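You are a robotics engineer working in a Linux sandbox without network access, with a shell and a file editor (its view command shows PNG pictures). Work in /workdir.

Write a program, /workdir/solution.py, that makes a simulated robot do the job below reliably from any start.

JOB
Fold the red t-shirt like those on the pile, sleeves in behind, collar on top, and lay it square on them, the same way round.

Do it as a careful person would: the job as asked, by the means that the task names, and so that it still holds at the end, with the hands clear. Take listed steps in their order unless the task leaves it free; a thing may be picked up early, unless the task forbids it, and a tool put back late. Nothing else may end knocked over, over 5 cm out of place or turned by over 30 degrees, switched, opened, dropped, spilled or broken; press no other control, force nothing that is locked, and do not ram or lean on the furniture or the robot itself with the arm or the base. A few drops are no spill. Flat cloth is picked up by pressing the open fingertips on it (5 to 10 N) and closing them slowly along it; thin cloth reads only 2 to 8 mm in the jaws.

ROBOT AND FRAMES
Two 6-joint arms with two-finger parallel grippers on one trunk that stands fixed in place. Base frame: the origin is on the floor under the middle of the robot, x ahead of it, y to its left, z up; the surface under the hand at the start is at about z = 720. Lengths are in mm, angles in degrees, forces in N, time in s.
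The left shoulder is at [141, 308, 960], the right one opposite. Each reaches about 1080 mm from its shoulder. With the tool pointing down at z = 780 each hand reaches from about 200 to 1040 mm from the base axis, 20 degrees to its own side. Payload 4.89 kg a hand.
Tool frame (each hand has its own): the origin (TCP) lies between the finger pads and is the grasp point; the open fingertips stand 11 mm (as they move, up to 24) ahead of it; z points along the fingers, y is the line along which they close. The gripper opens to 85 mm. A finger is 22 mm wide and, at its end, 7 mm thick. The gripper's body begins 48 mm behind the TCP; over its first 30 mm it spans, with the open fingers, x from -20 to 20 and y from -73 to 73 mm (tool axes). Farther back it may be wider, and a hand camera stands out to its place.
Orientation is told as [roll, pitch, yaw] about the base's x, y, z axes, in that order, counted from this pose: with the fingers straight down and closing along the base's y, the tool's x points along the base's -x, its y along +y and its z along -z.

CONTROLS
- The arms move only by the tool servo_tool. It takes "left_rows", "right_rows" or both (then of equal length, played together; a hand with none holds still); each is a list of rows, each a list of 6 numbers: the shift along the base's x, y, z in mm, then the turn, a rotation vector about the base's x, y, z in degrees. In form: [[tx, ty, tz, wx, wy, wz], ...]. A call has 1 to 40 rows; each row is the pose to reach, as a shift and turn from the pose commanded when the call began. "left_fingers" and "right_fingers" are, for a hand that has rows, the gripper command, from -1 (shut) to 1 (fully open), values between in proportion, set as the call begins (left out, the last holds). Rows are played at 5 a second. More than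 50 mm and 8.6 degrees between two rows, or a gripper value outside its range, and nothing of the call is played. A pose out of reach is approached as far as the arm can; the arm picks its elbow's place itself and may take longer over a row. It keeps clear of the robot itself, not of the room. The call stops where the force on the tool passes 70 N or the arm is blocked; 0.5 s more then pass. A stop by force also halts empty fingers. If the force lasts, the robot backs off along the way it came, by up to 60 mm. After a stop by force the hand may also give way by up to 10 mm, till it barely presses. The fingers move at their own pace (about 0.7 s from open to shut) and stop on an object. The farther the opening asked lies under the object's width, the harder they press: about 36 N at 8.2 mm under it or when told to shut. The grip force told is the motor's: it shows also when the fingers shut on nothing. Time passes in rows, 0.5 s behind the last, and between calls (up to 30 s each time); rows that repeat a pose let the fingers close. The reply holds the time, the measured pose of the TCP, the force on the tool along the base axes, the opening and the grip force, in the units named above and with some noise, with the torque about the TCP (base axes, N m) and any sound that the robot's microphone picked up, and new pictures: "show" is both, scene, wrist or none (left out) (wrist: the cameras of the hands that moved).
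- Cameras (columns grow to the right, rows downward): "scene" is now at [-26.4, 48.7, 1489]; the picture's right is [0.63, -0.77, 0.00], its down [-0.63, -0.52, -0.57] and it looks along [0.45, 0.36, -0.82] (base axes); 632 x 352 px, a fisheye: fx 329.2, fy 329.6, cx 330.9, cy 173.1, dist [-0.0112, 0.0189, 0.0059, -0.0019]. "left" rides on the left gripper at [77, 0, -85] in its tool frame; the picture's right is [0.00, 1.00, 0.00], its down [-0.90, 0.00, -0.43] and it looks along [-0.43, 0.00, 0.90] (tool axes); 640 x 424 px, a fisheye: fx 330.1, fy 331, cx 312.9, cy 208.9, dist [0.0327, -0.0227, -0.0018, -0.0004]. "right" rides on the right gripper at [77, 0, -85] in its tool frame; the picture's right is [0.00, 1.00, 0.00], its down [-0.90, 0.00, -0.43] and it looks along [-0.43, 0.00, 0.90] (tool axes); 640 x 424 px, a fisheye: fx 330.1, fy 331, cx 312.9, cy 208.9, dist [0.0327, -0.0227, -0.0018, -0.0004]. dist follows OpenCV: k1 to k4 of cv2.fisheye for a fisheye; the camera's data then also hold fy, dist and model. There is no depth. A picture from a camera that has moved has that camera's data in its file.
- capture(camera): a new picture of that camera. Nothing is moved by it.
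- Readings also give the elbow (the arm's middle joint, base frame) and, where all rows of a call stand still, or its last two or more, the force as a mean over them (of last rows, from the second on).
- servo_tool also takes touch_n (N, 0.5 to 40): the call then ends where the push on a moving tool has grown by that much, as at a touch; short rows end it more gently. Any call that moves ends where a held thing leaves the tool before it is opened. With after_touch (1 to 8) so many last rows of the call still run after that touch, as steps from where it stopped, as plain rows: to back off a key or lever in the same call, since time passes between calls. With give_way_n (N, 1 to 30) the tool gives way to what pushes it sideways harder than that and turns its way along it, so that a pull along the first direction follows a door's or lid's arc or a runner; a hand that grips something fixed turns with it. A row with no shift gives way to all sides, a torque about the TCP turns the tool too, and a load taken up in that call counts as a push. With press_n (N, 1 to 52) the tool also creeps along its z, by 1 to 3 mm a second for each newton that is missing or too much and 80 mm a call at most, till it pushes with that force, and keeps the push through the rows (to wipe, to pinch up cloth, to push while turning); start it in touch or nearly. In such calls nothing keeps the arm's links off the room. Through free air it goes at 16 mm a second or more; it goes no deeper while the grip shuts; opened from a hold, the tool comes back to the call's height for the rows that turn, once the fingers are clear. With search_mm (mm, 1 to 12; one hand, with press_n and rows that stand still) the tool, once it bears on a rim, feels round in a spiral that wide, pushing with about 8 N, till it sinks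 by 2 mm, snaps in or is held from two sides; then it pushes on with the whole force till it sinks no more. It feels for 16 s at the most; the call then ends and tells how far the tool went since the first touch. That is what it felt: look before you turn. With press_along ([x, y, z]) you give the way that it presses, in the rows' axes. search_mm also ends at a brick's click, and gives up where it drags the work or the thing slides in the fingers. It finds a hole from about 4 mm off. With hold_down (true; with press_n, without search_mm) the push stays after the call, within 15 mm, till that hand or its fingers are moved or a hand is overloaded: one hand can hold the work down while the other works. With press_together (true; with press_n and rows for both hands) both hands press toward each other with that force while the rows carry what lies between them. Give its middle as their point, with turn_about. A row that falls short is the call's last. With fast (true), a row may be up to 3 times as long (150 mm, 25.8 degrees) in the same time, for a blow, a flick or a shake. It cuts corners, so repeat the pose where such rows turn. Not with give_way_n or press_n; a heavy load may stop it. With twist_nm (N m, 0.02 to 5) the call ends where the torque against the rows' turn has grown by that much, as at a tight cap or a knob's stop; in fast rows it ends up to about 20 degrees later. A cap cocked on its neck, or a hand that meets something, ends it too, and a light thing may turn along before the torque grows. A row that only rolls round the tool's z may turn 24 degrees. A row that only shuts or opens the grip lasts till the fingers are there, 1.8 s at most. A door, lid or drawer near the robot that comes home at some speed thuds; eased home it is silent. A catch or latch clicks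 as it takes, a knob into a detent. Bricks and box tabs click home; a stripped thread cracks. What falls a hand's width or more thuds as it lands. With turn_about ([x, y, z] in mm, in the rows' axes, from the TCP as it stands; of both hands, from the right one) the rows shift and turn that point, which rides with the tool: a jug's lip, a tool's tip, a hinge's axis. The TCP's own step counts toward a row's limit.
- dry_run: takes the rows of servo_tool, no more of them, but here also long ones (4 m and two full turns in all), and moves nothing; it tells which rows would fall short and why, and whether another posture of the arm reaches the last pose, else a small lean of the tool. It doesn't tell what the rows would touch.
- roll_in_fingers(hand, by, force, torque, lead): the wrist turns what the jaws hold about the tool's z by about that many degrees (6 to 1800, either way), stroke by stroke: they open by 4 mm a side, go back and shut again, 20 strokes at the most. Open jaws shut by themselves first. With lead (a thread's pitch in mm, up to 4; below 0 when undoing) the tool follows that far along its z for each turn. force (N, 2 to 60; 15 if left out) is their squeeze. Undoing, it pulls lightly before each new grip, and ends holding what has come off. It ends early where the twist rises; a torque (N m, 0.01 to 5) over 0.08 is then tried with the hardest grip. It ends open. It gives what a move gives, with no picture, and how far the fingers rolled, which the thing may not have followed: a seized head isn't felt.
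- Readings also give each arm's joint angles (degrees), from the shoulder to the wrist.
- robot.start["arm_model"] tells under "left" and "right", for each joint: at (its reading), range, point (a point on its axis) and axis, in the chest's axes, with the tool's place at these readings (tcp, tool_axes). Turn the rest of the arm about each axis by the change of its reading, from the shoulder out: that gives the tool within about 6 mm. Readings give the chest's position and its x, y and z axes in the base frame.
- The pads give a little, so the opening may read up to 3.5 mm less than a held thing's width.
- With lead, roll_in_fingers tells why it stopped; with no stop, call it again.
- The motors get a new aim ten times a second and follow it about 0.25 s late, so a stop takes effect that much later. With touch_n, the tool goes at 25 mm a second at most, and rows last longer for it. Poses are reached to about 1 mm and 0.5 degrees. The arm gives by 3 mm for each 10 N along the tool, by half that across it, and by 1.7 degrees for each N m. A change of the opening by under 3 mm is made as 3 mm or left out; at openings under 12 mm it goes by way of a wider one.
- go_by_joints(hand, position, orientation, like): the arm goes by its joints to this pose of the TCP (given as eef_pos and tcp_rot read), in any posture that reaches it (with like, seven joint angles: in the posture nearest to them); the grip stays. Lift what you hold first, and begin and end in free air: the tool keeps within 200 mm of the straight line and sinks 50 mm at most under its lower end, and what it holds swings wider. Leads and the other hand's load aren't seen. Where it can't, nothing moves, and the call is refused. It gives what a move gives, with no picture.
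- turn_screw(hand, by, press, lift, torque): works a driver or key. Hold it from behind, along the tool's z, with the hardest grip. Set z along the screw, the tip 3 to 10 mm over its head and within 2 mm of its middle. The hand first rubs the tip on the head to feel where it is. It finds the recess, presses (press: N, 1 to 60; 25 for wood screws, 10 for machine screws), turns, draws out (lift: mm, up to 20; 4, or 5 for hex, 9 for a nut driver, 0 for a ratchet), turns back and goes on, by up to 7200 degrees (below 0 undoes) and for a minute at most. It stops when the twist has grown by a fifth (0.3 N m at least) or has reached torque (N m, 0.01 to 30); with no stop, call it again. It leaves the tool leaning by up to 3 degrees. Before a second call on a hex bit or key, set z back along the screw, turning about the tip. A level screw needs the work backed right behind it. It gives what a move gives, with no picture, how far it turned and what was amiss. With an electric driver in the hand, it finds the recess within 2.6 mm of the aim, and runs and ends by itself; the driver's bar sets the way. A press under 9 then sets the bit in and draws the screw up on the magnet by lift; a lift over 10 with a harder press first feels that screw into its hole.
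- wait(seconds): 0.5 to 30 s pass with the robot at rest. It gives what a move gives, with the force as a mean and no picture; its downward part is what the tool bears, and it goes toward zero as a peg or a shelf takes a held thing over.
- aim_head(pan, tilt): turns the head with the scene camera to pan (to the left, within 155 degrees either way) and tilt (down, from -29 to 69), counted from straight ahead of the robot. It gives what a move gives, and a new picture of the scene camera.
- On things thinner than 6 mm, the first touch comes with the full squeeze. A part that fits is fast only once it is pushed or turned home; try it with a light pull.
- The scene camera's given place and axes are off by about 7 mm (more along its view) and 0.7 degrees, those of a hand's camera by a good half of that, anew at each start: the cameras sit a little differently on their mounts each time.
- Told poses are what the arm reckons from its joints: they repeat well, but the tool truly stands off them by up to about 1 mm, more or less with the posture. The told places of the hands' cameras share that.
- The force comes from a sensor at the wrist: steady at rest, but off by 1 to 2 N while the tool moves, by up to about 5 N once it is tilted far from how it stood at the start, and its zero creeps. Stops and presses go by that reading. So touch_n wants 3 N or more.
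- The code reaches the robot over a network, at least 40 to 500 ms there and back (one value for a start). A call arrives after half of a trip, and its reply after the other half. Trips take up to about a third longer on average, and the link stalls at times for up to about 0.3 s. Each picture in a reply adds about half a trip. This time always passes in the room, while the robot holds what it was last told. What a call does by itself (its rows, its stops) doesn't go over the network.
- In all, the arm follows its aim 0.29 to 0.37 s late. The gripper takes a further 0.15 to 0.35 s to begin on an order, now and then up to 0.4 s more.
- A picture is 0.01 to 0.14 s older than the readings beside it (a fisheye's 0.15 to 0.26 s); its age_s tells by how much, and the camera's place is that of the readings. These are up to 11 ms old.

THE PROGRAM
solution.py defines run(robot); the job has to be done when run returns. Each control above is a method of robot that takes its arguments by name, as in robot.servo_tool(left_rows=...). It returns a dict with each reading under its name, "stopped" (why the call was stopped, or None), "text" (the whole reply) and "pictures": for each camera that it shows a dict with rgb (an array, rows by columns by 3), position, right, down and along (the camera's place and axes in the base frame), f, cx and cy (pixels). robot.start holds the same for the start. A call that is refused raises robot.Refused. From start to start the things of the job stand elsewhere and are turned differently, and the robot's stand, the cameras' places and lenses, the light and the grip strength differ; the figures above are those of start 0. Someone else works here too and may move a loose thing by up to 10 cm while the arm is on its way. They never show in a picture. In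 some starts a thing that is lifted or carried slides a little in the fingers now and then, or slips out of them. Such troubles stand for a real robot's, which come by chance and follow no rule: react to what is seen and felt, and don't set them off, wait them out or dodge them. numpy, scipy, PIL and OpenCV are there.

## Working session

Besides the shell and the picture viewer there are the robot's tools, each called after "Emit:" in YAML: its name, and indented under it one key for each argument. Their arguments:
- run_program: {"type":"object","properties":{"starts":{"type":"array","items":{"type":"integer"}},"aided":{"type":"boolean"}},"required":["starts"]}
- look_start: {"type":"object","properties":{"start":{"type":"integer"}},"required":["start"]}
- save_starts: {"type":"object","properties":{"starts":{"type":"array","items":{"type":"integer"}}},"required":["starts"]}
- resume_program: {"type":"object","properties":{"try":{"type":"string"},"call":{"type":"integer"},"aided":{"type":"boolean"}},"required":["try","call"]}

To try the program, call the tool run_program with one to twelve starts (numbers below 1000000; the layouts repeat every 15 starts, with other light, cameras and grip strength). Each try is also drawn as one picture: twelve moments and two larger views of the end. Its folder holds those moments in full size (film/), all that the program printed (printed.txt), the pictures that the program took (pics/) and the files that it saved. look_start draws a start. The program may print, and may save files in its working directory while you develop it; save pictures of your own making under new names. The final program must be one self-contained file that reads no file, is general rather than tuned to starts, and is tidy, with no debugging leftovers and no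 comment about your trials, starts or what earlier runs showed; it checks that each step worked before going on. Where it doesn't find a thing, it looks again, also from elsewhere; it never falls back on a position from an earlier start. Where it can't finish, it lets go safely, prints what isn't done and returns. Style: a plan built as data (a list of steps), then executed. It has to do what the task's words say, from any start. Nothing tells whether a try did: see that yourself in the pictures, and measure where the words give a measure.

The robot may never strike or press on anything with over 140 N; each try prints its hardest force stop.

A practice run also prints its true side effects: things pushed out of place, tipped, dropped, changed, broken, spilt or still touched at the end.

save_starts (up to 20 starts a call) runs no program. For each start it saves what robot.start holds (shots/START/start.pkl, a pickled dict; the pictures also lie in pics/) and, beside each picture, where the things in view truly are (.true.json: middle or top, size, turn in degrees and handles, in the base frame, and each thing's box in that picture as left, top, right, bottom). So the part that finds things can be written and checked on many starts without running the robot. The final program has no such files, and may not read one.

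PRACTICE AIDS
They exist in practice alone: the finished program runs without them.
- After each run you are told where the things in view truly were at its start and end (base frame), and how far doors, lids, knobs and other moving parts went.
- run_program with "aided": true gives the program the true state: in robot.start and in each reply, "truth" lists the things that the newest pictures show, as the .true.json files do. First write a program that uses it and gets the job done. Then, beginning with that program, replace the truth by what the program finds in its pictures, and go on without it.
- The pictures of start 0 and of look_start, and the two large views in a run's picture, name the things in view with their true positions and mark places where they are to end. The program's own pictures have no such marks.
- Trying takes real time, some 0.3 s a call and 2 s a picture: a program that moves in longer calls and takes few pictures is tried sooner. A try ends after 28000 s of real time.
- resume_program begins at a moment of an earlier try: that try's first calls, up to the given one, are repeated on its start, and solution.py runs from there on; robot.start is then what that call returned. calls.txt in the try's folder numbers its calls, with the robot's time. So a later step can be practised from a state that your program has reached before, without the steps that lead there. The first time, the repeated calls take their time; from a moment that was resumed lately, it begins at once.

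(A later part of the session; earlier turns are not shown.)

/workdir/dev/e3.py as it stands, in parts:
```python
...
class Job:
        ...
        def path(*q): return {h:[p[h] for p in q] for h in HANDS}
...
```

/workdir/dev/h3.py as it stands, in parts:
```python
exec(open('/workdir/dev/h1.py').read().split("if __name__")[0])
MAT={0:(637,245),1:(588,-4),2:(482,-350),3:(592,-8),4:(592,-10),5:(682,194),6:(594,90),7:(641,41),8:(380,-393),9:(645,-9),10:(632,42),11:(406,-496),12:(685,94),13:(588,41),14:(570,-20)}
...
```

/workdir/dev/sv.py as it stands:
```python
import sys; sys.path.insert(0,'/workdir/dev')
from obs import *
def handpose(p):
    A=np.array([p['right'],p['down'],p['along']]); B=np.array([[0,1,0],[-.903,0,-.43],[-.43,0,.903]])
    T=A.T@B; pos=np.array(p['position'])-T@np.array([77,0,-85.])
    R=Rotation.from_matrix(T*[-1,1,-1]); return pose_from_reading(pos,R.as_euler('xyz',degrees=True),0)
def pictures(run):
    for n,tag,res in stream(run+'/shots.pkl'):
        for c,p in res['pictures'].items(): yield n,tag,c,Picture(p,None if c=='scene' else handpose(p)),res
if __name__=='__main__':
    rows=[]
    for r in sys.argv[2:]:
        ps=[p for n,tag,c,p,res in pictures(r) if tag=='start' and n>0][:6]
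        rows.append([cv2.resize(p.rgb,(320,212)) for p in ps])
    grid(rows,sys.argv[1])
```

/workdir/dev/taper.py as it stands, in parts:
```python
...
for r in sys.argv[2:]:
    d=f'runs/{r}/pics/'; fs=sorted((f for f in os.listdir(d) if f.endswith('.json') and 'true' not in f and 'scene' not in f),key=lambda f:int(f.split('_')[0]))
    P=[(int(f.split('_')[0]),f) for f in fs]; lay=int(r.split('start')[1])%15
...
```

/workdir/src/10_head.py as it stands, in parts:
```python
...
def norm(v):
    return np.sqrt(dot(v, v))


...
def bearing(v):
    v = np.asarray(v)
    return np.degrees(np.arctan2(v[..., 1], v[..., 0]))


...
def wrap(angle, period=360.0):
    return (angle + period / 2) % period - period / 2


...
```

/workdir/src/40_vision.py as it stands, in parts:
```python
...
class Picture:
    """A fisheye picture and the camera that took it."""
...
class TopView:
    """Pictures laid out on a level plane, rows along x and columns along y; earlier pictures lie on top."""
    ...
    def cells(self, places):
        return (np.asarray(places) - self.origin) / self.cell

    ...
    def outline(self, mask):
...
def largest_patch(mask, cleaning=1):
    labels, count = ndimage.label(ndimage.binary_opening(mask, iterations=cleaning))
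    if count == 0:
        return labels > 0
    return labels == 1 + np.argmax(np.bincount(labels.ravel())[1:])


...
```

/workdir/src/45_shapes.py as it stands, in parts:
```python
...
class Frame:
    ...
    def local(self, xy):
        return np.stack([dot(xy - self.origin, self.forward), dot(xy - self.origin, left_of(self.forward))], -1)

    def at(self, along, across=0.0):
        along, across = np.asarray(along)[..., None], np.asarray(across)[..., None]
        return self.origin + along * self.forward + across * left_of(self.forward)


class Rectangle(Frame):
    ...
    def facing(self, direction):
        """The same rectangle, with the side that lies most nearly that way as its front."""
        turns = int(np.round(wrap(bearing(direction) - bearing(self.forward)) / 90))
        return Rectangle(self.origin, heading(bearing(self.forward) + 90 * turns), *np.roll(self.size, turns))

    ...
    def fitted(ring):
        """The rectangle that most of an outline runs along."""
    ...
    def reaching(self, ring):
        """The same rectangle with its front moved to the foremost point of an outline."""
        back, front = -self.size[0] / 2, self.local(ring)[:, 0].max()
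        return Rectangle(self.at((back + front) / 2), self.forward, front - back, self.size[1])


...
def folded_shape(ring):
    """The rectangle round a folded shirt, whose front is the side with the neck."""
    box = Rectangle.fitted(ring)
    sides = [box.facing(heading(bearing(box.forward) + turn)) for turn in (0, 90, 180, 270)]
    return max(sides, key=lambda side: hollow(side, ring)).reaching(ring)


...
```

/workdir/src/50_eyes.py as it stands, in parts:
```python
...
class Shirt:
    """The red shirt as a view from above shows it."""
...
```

Emit:
run_program:
  starts: [134,135,136,137,138,139,140,141,143,145,146,147]

```text
start 134: the program ran to its end; ended at 252 s after 123 calls; force stops 0; side effects: none; picture: runs/032_start134/film.png
truly, at the start (base frame, mm): red t-shirt middle [609.0, 49.0, 746.0], its own corners (two of the hem, then the upper outer ends) [[626.0, 40.0, 721.0], [600.0, 101.0, 721.0], [583.0, 140.0, 725.0], [664.0, -33.0, 721.0]], the middle of its top edge [625.0, 163.0, 721.0], 24% lying open; folded teal t-shirt middle [718.0, -277.0, 751.0], turned -57.0 degrees; folded yellow t-shirt middle [713.0, -279.0, 730.0], turned -60.0 degrees
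truly, at the end (base frame, mm): red t-shirt middle [717.0, -276.0, 777.0], its own corners (two of the hem, then the upper outer ends) [[734.0, -205.0, 779.0], [807.0, -268.0, 765.0], [782.0, -241.0, 768.0], [761.0, -234.0, 768.0]], the middle of its top edge [822.0, -218.0, 752.0], 29% lying open
The folded shirt lies on the pile.

start 135: the program ran to its end; ended at 225 s after 109 calls; force stops 0; side effects: none; picture: runs/032_start135/film.png
truly, at the start (base frame, mm): red t-shirt middle [660.0, 274.0, 746.0], its own corners (two of the hem, then the upper outer ends) [[677.0, 267.0, 721.0], [647.0, 326.0, 721.0], [628.0, 364.0, 725.0], [721.0, 197.0, 721.0]], the middle of its top edge [667.0, 389.0, 721.0], 24% lying open; folded teal t-shirt middle [822.0, -91.0, 751.0], turned -85.0 degrees; folded yellow t-shirt middle [823.0, -85.0, 730.0], turned -87.0 degrees
truly, at the end (base frame, mm): red t-shirt middle [821.0, -88.0, 775.0], its own corners (two of the hem, then the upper outer ends) [[899.0, -35.0, 768.0], [896.0, -126.0, 775.0], [890.0, -47.0, 779.0], [855.0, -113.0, 778.0]], the middle of its top edge [939.0, -78.0, 761.0], 30% lying open
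The folded shirt lies on the pile.

start 136: the program ran to its end; ended at 249 s after 126 calls; force stops 0; side effects: none; picture: runs/032_start136/film.png
truly, at the start (base frame, mm): red t-shirt middle [614.0, 126.0, 746.0], its own corners (two of the hem, then the upper outer ends) [[633.0, 125.0, 721.0], [583.0, 169.0, 721.0], [551.0, 197.0, 725.0], [699.0, 76.0, 721.0]], the middle of its top edge [578.0, 235.0, 721.0], 24% lying open; folded teal t-shirt middle [580.0, -341.0, 751.0], turned -96.0 degrees; folded yellow t-shirt middle [579.0, -342.0, 730.0], turned -98.0 degrees
truly, at the end (base frame, mm): red t-shirt middle [573.0, -337.0, 777.0], its own corners (two of the hem, then the upper outer ends) [[655.0, -302.0, 771.0], [651.0, -377.0, 769.0], [628.0, -304.0, 793.0], [608.0, -336.0, 790.0]], the middle of its top edge [685.0, -362.0, 763.0], 29% lying open
The folded shirt lies on the pile.

start 137: the program ran to its end; ended at 292 s after 137 calls; force stops 0; side effects: none; picture: runs/032_start137/film.png
truly, at the start (base frame, mm): red t-shirt middle [587.0, -317.0, 746.0], its own corners (two of the hem, then the upper outer ends) [[601.0, -330.0, 721.0], [589.0, -264.0, 721.0], [581.0, -223.0, 725.0], [624.0, -409.0, 721.0]], the middle of its top edge [626.0, -209.0, 721.0], 24% lying open; folded teal t-shirt middle [384.0, -684.0, 751.0], turned -145.0 degrees; folded yellow t-shirt middle [382.0, -683.0, 730.0], turned -147.0 degrees
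truly, at the end (base frame, mm): red t-shirt middle [384.0, -675.0, 776.0], its own corners (two of the hem, then the upper outer ends) [[457.0, -720.0, 778.0], [410.0, -755.0, 771.0], [459.0, -699.0, 786.0], [403.0, -706.0, 787.0]], the middle of its top edge [437.0, -780.0, 763.0], 29% lying open
The folded shirt lies on the pile.

start 138: the program ran to its end; ended at 254 s after 123 calls; force stops 0; side effects: none; picture: runs/032_start138/film.png
truly, at the start (base frame, mm): red t-shirt middle [680.0, 63.0, 746.0], its own corners (two of the hem, then the upper outer ends) [[696.0, 53.0, 721.0], [674.0, 116.0, 721.0], [659.0, 155.0, 725.0], [731.0, -22.0, 721.0]], the middle of its top edge [701.0, 176.0, 721.0], 24% lying open; folded teal t-shirt middle [609.0, -300.0, 751.0], turned -92.0 degrees; folded yellow t-shirt middle [607.0, -299.0, 730.0], turned -94.0 degrees
truly, at the end (base frame, mm): red t-shirt middle [606.0, -300.0, 776.0], its own corners (two of the hem, then the upper outer ends) [[687.0, -261.0, 765.0], [697.0, -349.0, 765.0], [669.0, -259.0, 790.0], [648.0, -300.0, 784.0]], the middle of its top edge [721.0, -313.0, 763.0], 28% lying open
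The folded shirt lies on the pile.

start 139: the program ran to its end; ended at 230 s after 126 calls; force stops 0; side effects: none; picture: runs/032_start139/film.png
truly, at the start (base frame, mm): red t-shirt middle [610.0, 98.0, 746.0], its own corners (two of the hem, then the upper outer ends) [[629.0, 94.0, 721.0], [587.0, 146.0, 721.0], [560.0, 179.0, 725.0], [686.0, 34.0, 721.0]], the middle of its top edge [594.0, 212.0, 721.0], 24% lying open; folded teal t-shirt middle [598.0, -295.0, 751.0], turned -78.0 degrees; folded yellow t-shirt middle [597.0, -286.0, 730.0], turned -80.0 degrees
truly, at the end (base frame, mm): red t-shirt middle [591.0, -295.0, 776.0], its own corners (two of the hem, then the upper outer ends) [[657.0, -250.0, 766.0], [660.0, -317.0, 780.0], [644.0, -232.0, 788.0], [652.0, -325.0, 774.0]], the middle of its top edge [700.0, -257.0, 763.0], 29% lying open
The folded shirt lies on the pile.

start 140: the program ran to its end; ended at 809 s after 337 calls; force stops 0; side effects: none; picture: runs/032_start140/film.png
truly, at the start (base frame, mm): red t-shirt middle [763.0, 280.0, 746.0], its own corners (two of the hem, then the upper outer ends) [[782.0, 278.0, 721.0], [735.0, 325.0, 721.0], [704.0, 354.0, 725.0], [846.0, 226.0, 721.0]], the middle of its top edge [734.0, 391.0, 721.0], 24% lying open; folded teal t-shirt middle [826.0, -187.0, 751.0], turned -77.0 degrees; folded yellow t-shirt middle [825.0, -178.0, 730.0], turned -79.0 degrees
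truly, at the end (base frame, mm): red t-shirt middle [819.0, -191.0, 775.0], its own corners (two of the hem, then the upper outer ends) [[888.0, -145.0, 770.0], [911.0, -242.0, 770.0], [867.0, -133.0, 784.0], [868.0, -218.0, 777.0]], the middle of its top edge [931.0, -168.0, 763.0], 29% lying open
Could not see that the shirt lies neatly: something sticks out of the folded shirt.
The folded shirt lies on the pile.

start 141: the program ran to its end; ended at 221 s after 110 calls; force stops 0; side effects: none; picture: runs/032_start141/film.png
truly, at the start (base frame, mm): red t-shirt middle [659.0, 150.0, 746.0], its own corners (two of the hem, then the upper outer ends) [[677.0, 144.0, 721.0], [641.0, 200.0, 721.0], [618.0, 235.0, 725.0], [728.0, 79.0, 721.0]], the middle of its top edge [654.0, 265.0, 721.0], 24% lying open; folded teal t-shirt middle [719.0, -170.0, 751.0], turned -105.0 degrees; folded yellow t-shirt middle [717.0, -168.0, 730.0], turned -107.0 degrees
truly, at the end (base frame, mm): red t-shirt middle [717.0, -168.0, 775.0], its own corners (two of the hem, then the upper outer ends) [[790.0, -164.0, 766.0], [768.0, -239.0, 771.0], [784.0, -140.0, 784.0], [755.0, -193.0, 774.0]], the middle of its top edge [833.0, -204.0, 759.0], 30% lying open
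The folded shirt lies on the pile.

start 143: the program ran to its end; ended at 288 s after 145 calls; force stops 0; side effects: none; picture: runs/032_start143/film.png
truly, at the start (base frame, mm): red t-shirt middle [440.0, -408.0, 746.0], its own corners (two of the hem, then the upper outer ends) [[452.0, -423.0, 721.0], [454.0, -356.0, 721.0], [454.0, -314.0, 725.0], [457.0, -505.0, 721.0]], the middle of its top edge [501.0, -310.0, 721.0], 24% lying open; folded teal t-shirt middle [218.0, -752.0, 751.0], turned -145.0 degrees; folded yellow t-shirt middle [216.0, -752.0, 730.0], turned -148.0 degrees
truly, at the end (base frame, mm): red t-shirt middle [223.0, -738.0, 774.0], its own corners (two of the hem, then the upper outer ends) [[301.0, -792.0, 770.0], [232.0, -840.0, 765.0], [296.0, -754.0, 778.0], [221.0, -798.0, 776.0]], the middle of its top edge [296.0, -831.0, 763.0], 29% lying open
The folded shirt lies on the pile.

start 145: the program ran to its end; ended at 283 s after 123 calls; force stops 0; side effects: none; picture: runs/032_start145/film.png
truly, at the start (base frame, mm): red t-shirt middle [735.0, 131.0, 746.0], its own corners (two of the hem, then the upper outer ends) [[751.0, 121.0, 721.0], [729.0, 184.0, 721.0], [714.0, 223.0, 725.0], [786.0, 46.0, 721.0]], the middle of its top edge [757.0, 243.0, 721.0], 24% lying open; folded teal t-shirt middle [767.0, -275.0, 751.0], turned -69.0 degrees; folded yellow t-shirt middle [764.0, -271.0, 730.0], turned -71.0 degrees
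truly, at the end (base frame, mm): red t-shirt middle [759.0, -272.0, 776.0], its own corners (two of the hem, then the upper outer ends) [[822.0, -213.0, 769.0], [880.0, -300.0, 764.0], [787.0, -220.0, 777.0], [758.0, -219.0, 789.0]], the middle of its top edge [867.0, -238.0, 763.0], 27% lying open
The folded shirt lies on the pile.

start 146: the program ran to its end; ended at 645 s after 308 calls; force stops 0; side effects: none; picture: runs/032_start146/film.png
truly, at the start (base frame, mm): red t-shirt middle [566.0, -467.0, 746.0], its own corners (two of the hem, then the upper outer ends) [[573.0, -485.0, 721.0], [595.0, -422.0, 721.0], [609.0, -382.0, 725.0], [552.0, -565.0, 721.0]], the middle of its top edge [655.0, -393.0, 721.0], 24% lying open
truly, at the end (base frame, mm): red t-shirt middle [167.0, -774.0, 776.0], its own corners (two of the hem, then the upper outer ends) [[247.0, -748.0, 769.0], [230.0, -822.0, 771.0], [246.0, -750.0, 775.0], [214.0, -805.0, 776.0]], the middle of its top edge [282.0, -787.0, 763.0], 29% lying open
Could not see that the shirt lies neatly: something sticks out of the folded shirt.
The folded shirt lies on the pile.

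start 147: the program ran to its end; ended at 607 s after 268 calls; force stops 0; side effects: none; picture: runs/032_start147/film.png
truly, at the start (base frame, mm): red t-shirt middle [749.0, 181.0, 746.0], its own corners (two of the hem, then the upper outer ends) [[768.0, 180.0, 721.0], [717.0, 224.0, 721.0], [685.0, 251.0, 725.0], [835.0, 133.0, 721.0]], the middle of its top edge [711.0, 289.0, 721.0], 24% lying open; folded teal t-shirt middle [799.0, -127.0, 751.0], turned -55.0 degrees; folded yellow t-shirt middle [794.0, -129.0, 730.0], turned -58.0 degrees
truly, at the end (base frame, mm): red t-shirt middle [795.0, -131.0, 776.0], its own corners (two of the hem, then the upper outer ends) [[850.0, -69.0, 772.0], [875.0, -101.0, 774.0], [843.0, -65.0, 780.0], [813.0, -91.0, 787.0]], the middle of its top edge [881.0, -62.0, 763.0], 28% lying open
Could not see that the shirt lies neatly: something sticks out of the folded shirt.
The folded shirt lies on the pile.
```

```bash
cd /workdir; cmp solution.py old/solution_l.py && echo same; python3 dev/final.py view/a.png $(cd runs; ls -d 032_*); for r in runs/032_*; do echo "$r: $(cat $r/printed.txt | tr '\n' ' ')"; done
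```

```text
same
032_start134 back    5 front   12 right   -4 left    3 extent [236. 195.] fit [234. 187.] turn 0.1 out 6
032_start135 back    6 front    6 right   -7 left    9 extent [229. 205.] fit [226. 189.] turn 0.0 out 8
032_start136 back   -4 front   -5 right   -2 left    9 extent [227. 200.] fit [225. 184.] turn -1.1 out 11
032_start137 back   -5 front    5 right   -5 left   13 extent [239. 205.] fit [236. 185.] turn -3.1 out 11
032_start138 back   -0 front    4 right   -6 left    2 extent [235. 196.] fit [233. 187.] turn -2.6 out 6
032_start139 back   -4 front   -3 right   -2 left    7 extent [230. 197.] fit [227. 182.] turn 1.9 out 9
032_start140 back   -5 front   -5 right   -4 left   13 extent [230. 206.] fit [227. 196.] turn -0.2 out 7
032_start141 back   -2 front    7 right    1 left   16 extent [237. 204.] fit [235. 194.] turn -0.9 out 6
032_start143 back    1 front    9 right    5 left   22 extent [234. 203.] fit [232. 195.] turn 3.2 out 5
032_start145 back    8 front    8 right    2 left    3 extent [227. 190.] fit [225. 174.] turn 2.5 out 11
032_start146 back   -5 front   21 right  -28 left    3 extent [238. 203.] fit [236. 192.] turn 14.2 out 6
032_start147 back    1 front   -3 right  -12 left   -6 extent [226. 194.] fit [224. 177.] turn -0.7 out 14
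runs/032_start134: The folded shirt lies on the pile. 
runs/032_start135: The folded shirt lies on the pile. 
runs/032_start136: The folded shirt lies on the pile. 
runs/032_start137: The folded shirt lies on the pile. 
runs/032_start138: The folded shirt lies on the pile. 
runs/032_start139: The folded shirt lies on the pile. 
runs/032_start140: Could not see that the shirt lies neatly: something sticks out of the folded shirt. The folded shirt lies on the pile. 
runs/032_start141: The folded shirt lies on the pile. 
runs/032_start143: The folded shirt lies on the pile. 
runs/032_start145: The folded shirt lies on the pile. 
runs/032_start146: Could not see that the shirt lies neatly: something sticks out of the folded shirt. The folded shirt lies on the pile. 
runs/032_start147: Could not see that the shirt lies neatly: something sticks out of the folded shirt. The folded shirt lies on the pile. 
```

View /workdir/view/a.png

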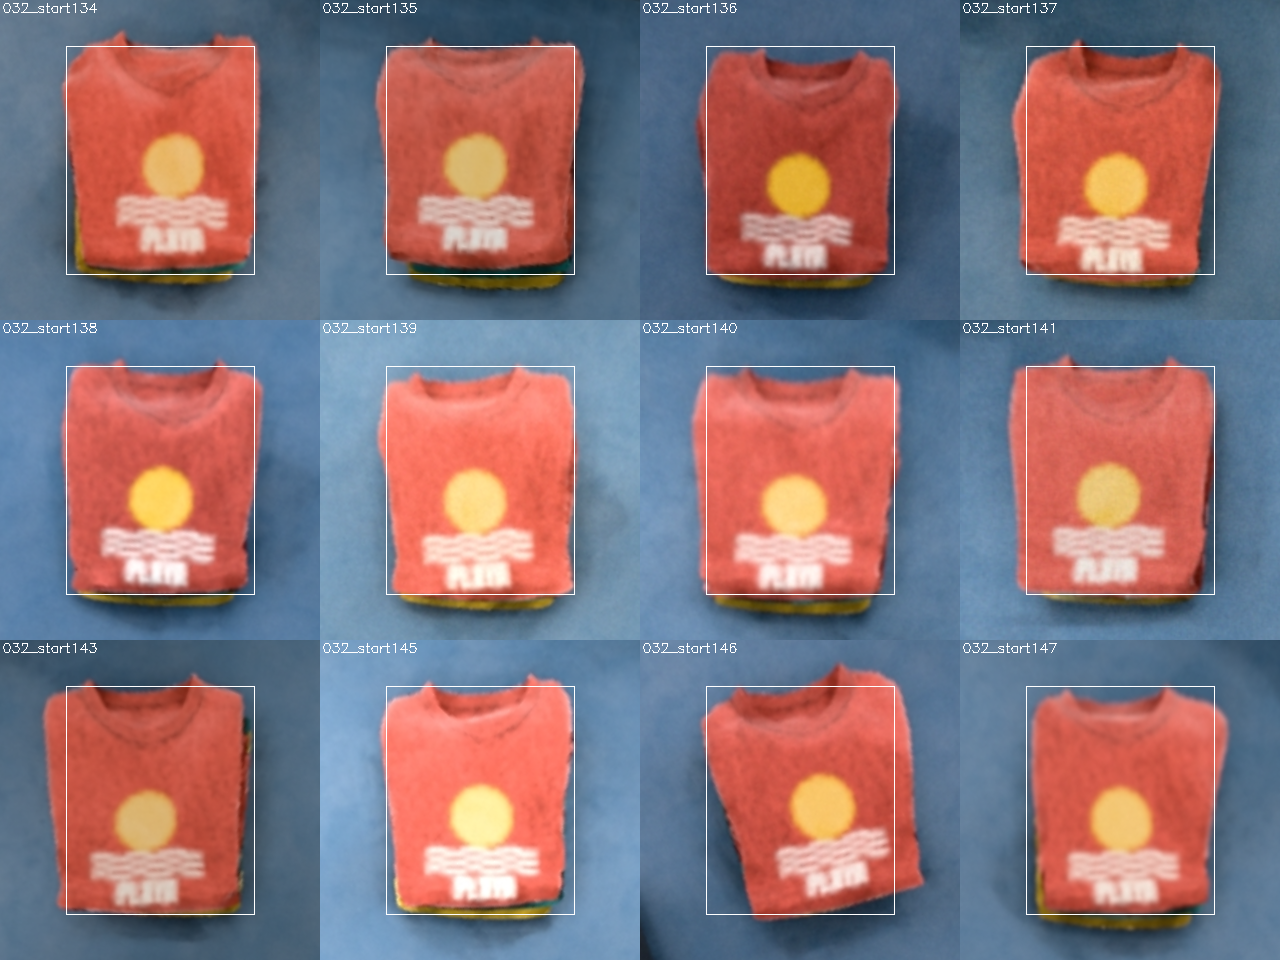

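```bash
cd /workdir; cat > dev/moved.py <<'EOF'
"""moved.py out RUN... : the bare pile as last seen, the packet right after it was laid on it, and the last pictures"""
import sys,json,os; sys.path.insert(0,'/workdir/dev')
from sv import *
def load(f):
    p=json.load(open(f)); p['rgb']=cv2.imread(f[:-4]+'png')[...,::-1].copy(); return Picture(p,handpose(p))
rows=[]
for r in sys.argv[2:]:
    d=f'runs/{r}/pics/'; fs=sorted((f for f in os.listdir(d) if f.endswith('.json') and 'true' not in f and 'scene' not in f),key=lambda f:int(f.split('_')[0]))
    N=[int(f.split('_')[0]) for f in fs]
    k=max(i for i,n in enumerate(N) if n-1 not in N and n+1 not in N and load(d+fs[i]).origin[2]>1100)
    p=load(d+fs[k]); v=TopView([p],p.origin[:2]*1.1,450,755,1.5); c=v.colours
    teal=ndimage.binary_fill_holes(largest_patch(c.dyed&(abs(c.hue-178)<22),3)); s=folded_shape(v.outline(teal).ring); P=Rectangle(s.origin,s.forward,*(s.size+12))
    j=next(i for i in range(k+1,len(N)-1) if N[i+1]==N[i]+1 and load(d+fs[i]).origin[2]>1200)
    ps=sorted((load(d+f) for f in fs[j:j+2]),key=lambda q:norm(q.origin[:2]-P.origin))
    sh=Shirt(TopView(ps,P.origin,400,772,1.)); K=Rectangle.fitted(sh.outline.ring).facing(P.forward).reaching(sh.outline.ring); L=P.local(sh.outline.ring)
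    print(r,fs[k],fs[j],'pile',P.origin.round(),round(bearing(P.forward)),P.size.round(),'edges',(L.min(0)+P.size/2).round(),(L.max(0)-P.size/2).round(),'turn',round(wrap(bearing(K.forward)-bearing(P.forward)),1))
    g=np.arange(160,-160,-1.); pts=P.at(g[:,None]+0*g,g[None]+0*g[:,None]); row=[]
    for view in (v,sh.view):
        im=cv2.remap(view.rgb,view.cells(pts)[...,::-1].astype('f4'),None,cv2.INTER_LINEAR); a,b=(P.size/2).astype(int)
        cv2.rectangle(im,(160-b,160-a),(160+b,160+a),(255,255,255),1); cv2.putText(im,r,(2,12),0,.45,(255,255,255)); row.append(im)
    row+=[cv2.resize(load(d+f).rgb,(483,320)) for f in fs[-2:]]; rows.append(np.hstack(row))
cv2.imwrite(sys.argv[1],np.vstack(rows)[...,::-1])
EOF
python3 dev/moved.py view/b.png 032_start137 032_start143 032_start146; grep -n PILE dev/h3.py | cut -c1-700 | head -3
```

```text
032_start137 145_right.json 159_left.json pile [ 558. -379.] -5 [231. 193.] edges [ 3. -4.] [9. 7.] turn -1.8
032_start143 150_right.json 164_left.json pile [ 509. -371.] -20 [228. 191.] edges [-4.  0.] [ 5. 15.] turn 4.2
032_start146 321_right.json 334_left.json pile [ 404. -401.] -29 [233. 192.] edges [ -2. -15.] [6. 0.] turn 0.2
3:PILE={0:(822,-91,5),1:(580,-341,-6),2:(384,-684,-55),3:(609,-300,-2),4:(598,-295,12),5:(826,-187,13),6:(719,-170,-15),7:(587,-323,-25),8:(218,-753,-55),9:(692,-231,10),10:(767,-275,21),11:(173,-756,-21),12:(799,-127,35),13:(605,-297,24),14:(718,-277,33)}
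4:def job(i): return setup((*MAT[i],45.5 if i in(2,8,11) else 90),PILE[i])
```

View /workdir/view/b.png

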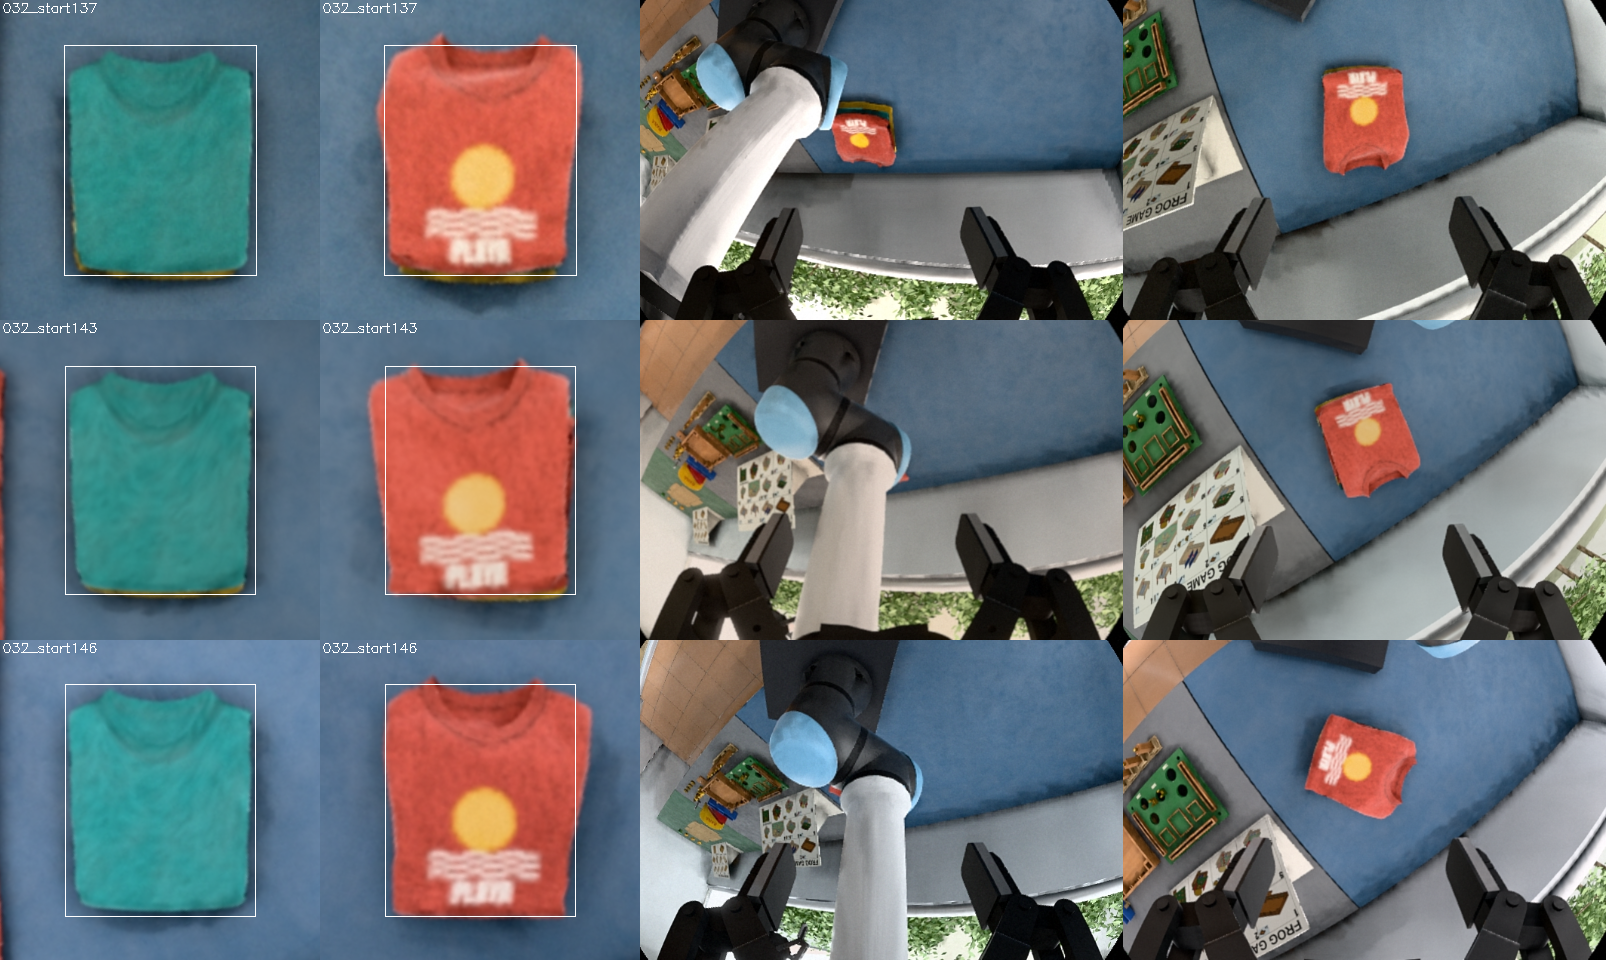

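View /workdir/runs/032_start146/film.png

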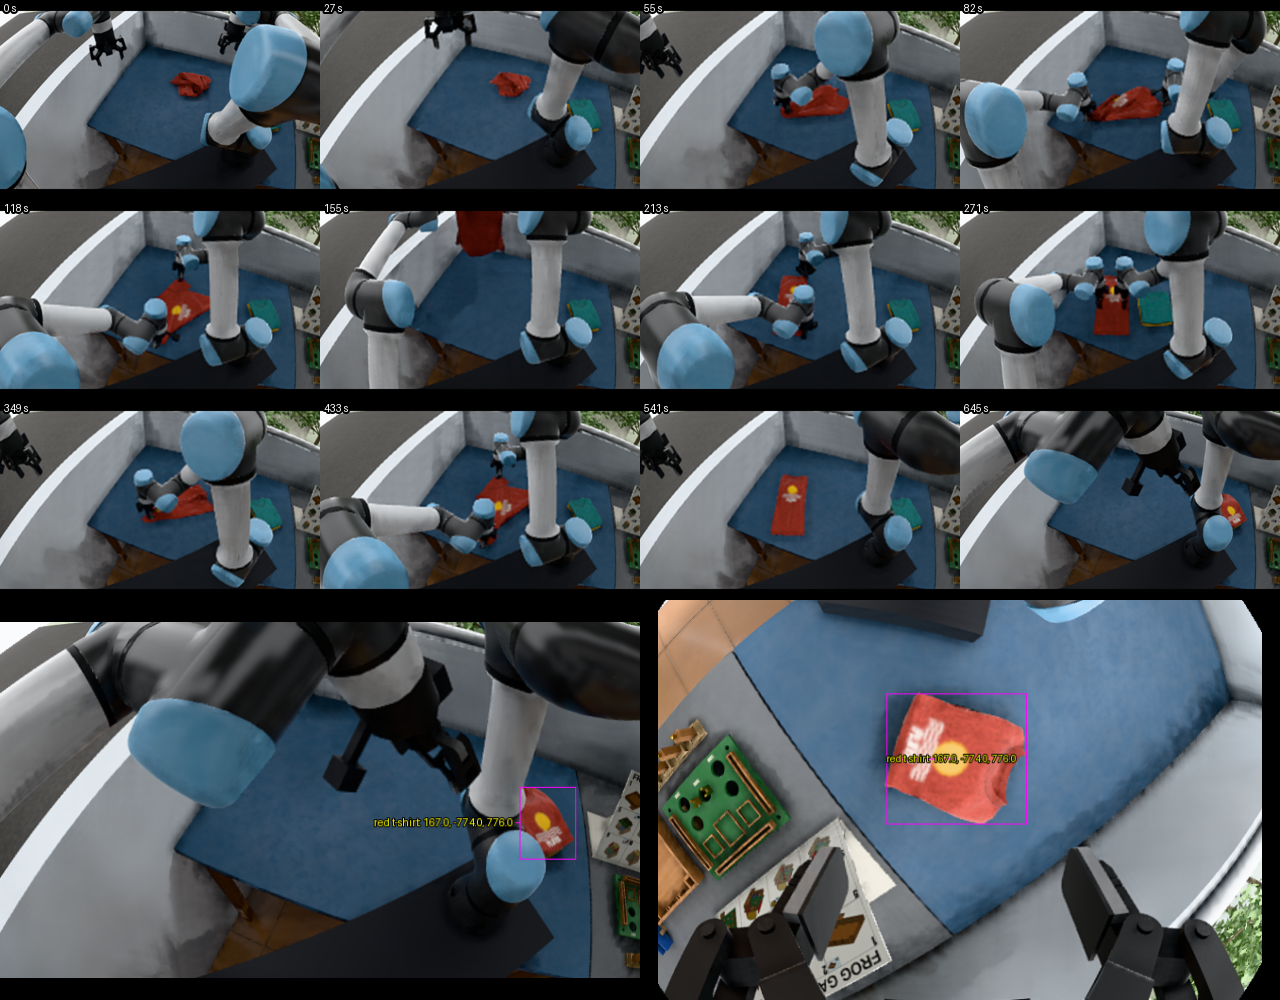

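```bash
cd /workdir; cmp solution.py runs/032_start147/solution.py && echo "identical to the tested file"; python3 -m py_compile solution.py && echo compiles; grep -nE "open\(|pickle|imwrite|imread|truth|np\.save|np\.load|import os|sleep" solution.py; echo ---; grep -n "print(" solution.py; echo ---; grep -niE "#.*(trial|earlier run|start [0-9]|layout|debug|todo)" solution.py; wc -l solution.py
```

```text
identical to the tested file
compiles
---
1314:                print(f"Spreading the shirt out another way: {trouble}.")
1604:            print(f"Could not {step.name}: {trouble}.")
1616:    print("Not done: " + "; ".join(step.name for step in left) + "." if left else "The folded shirt lies on the pile.")
---
1616 solution.py
```

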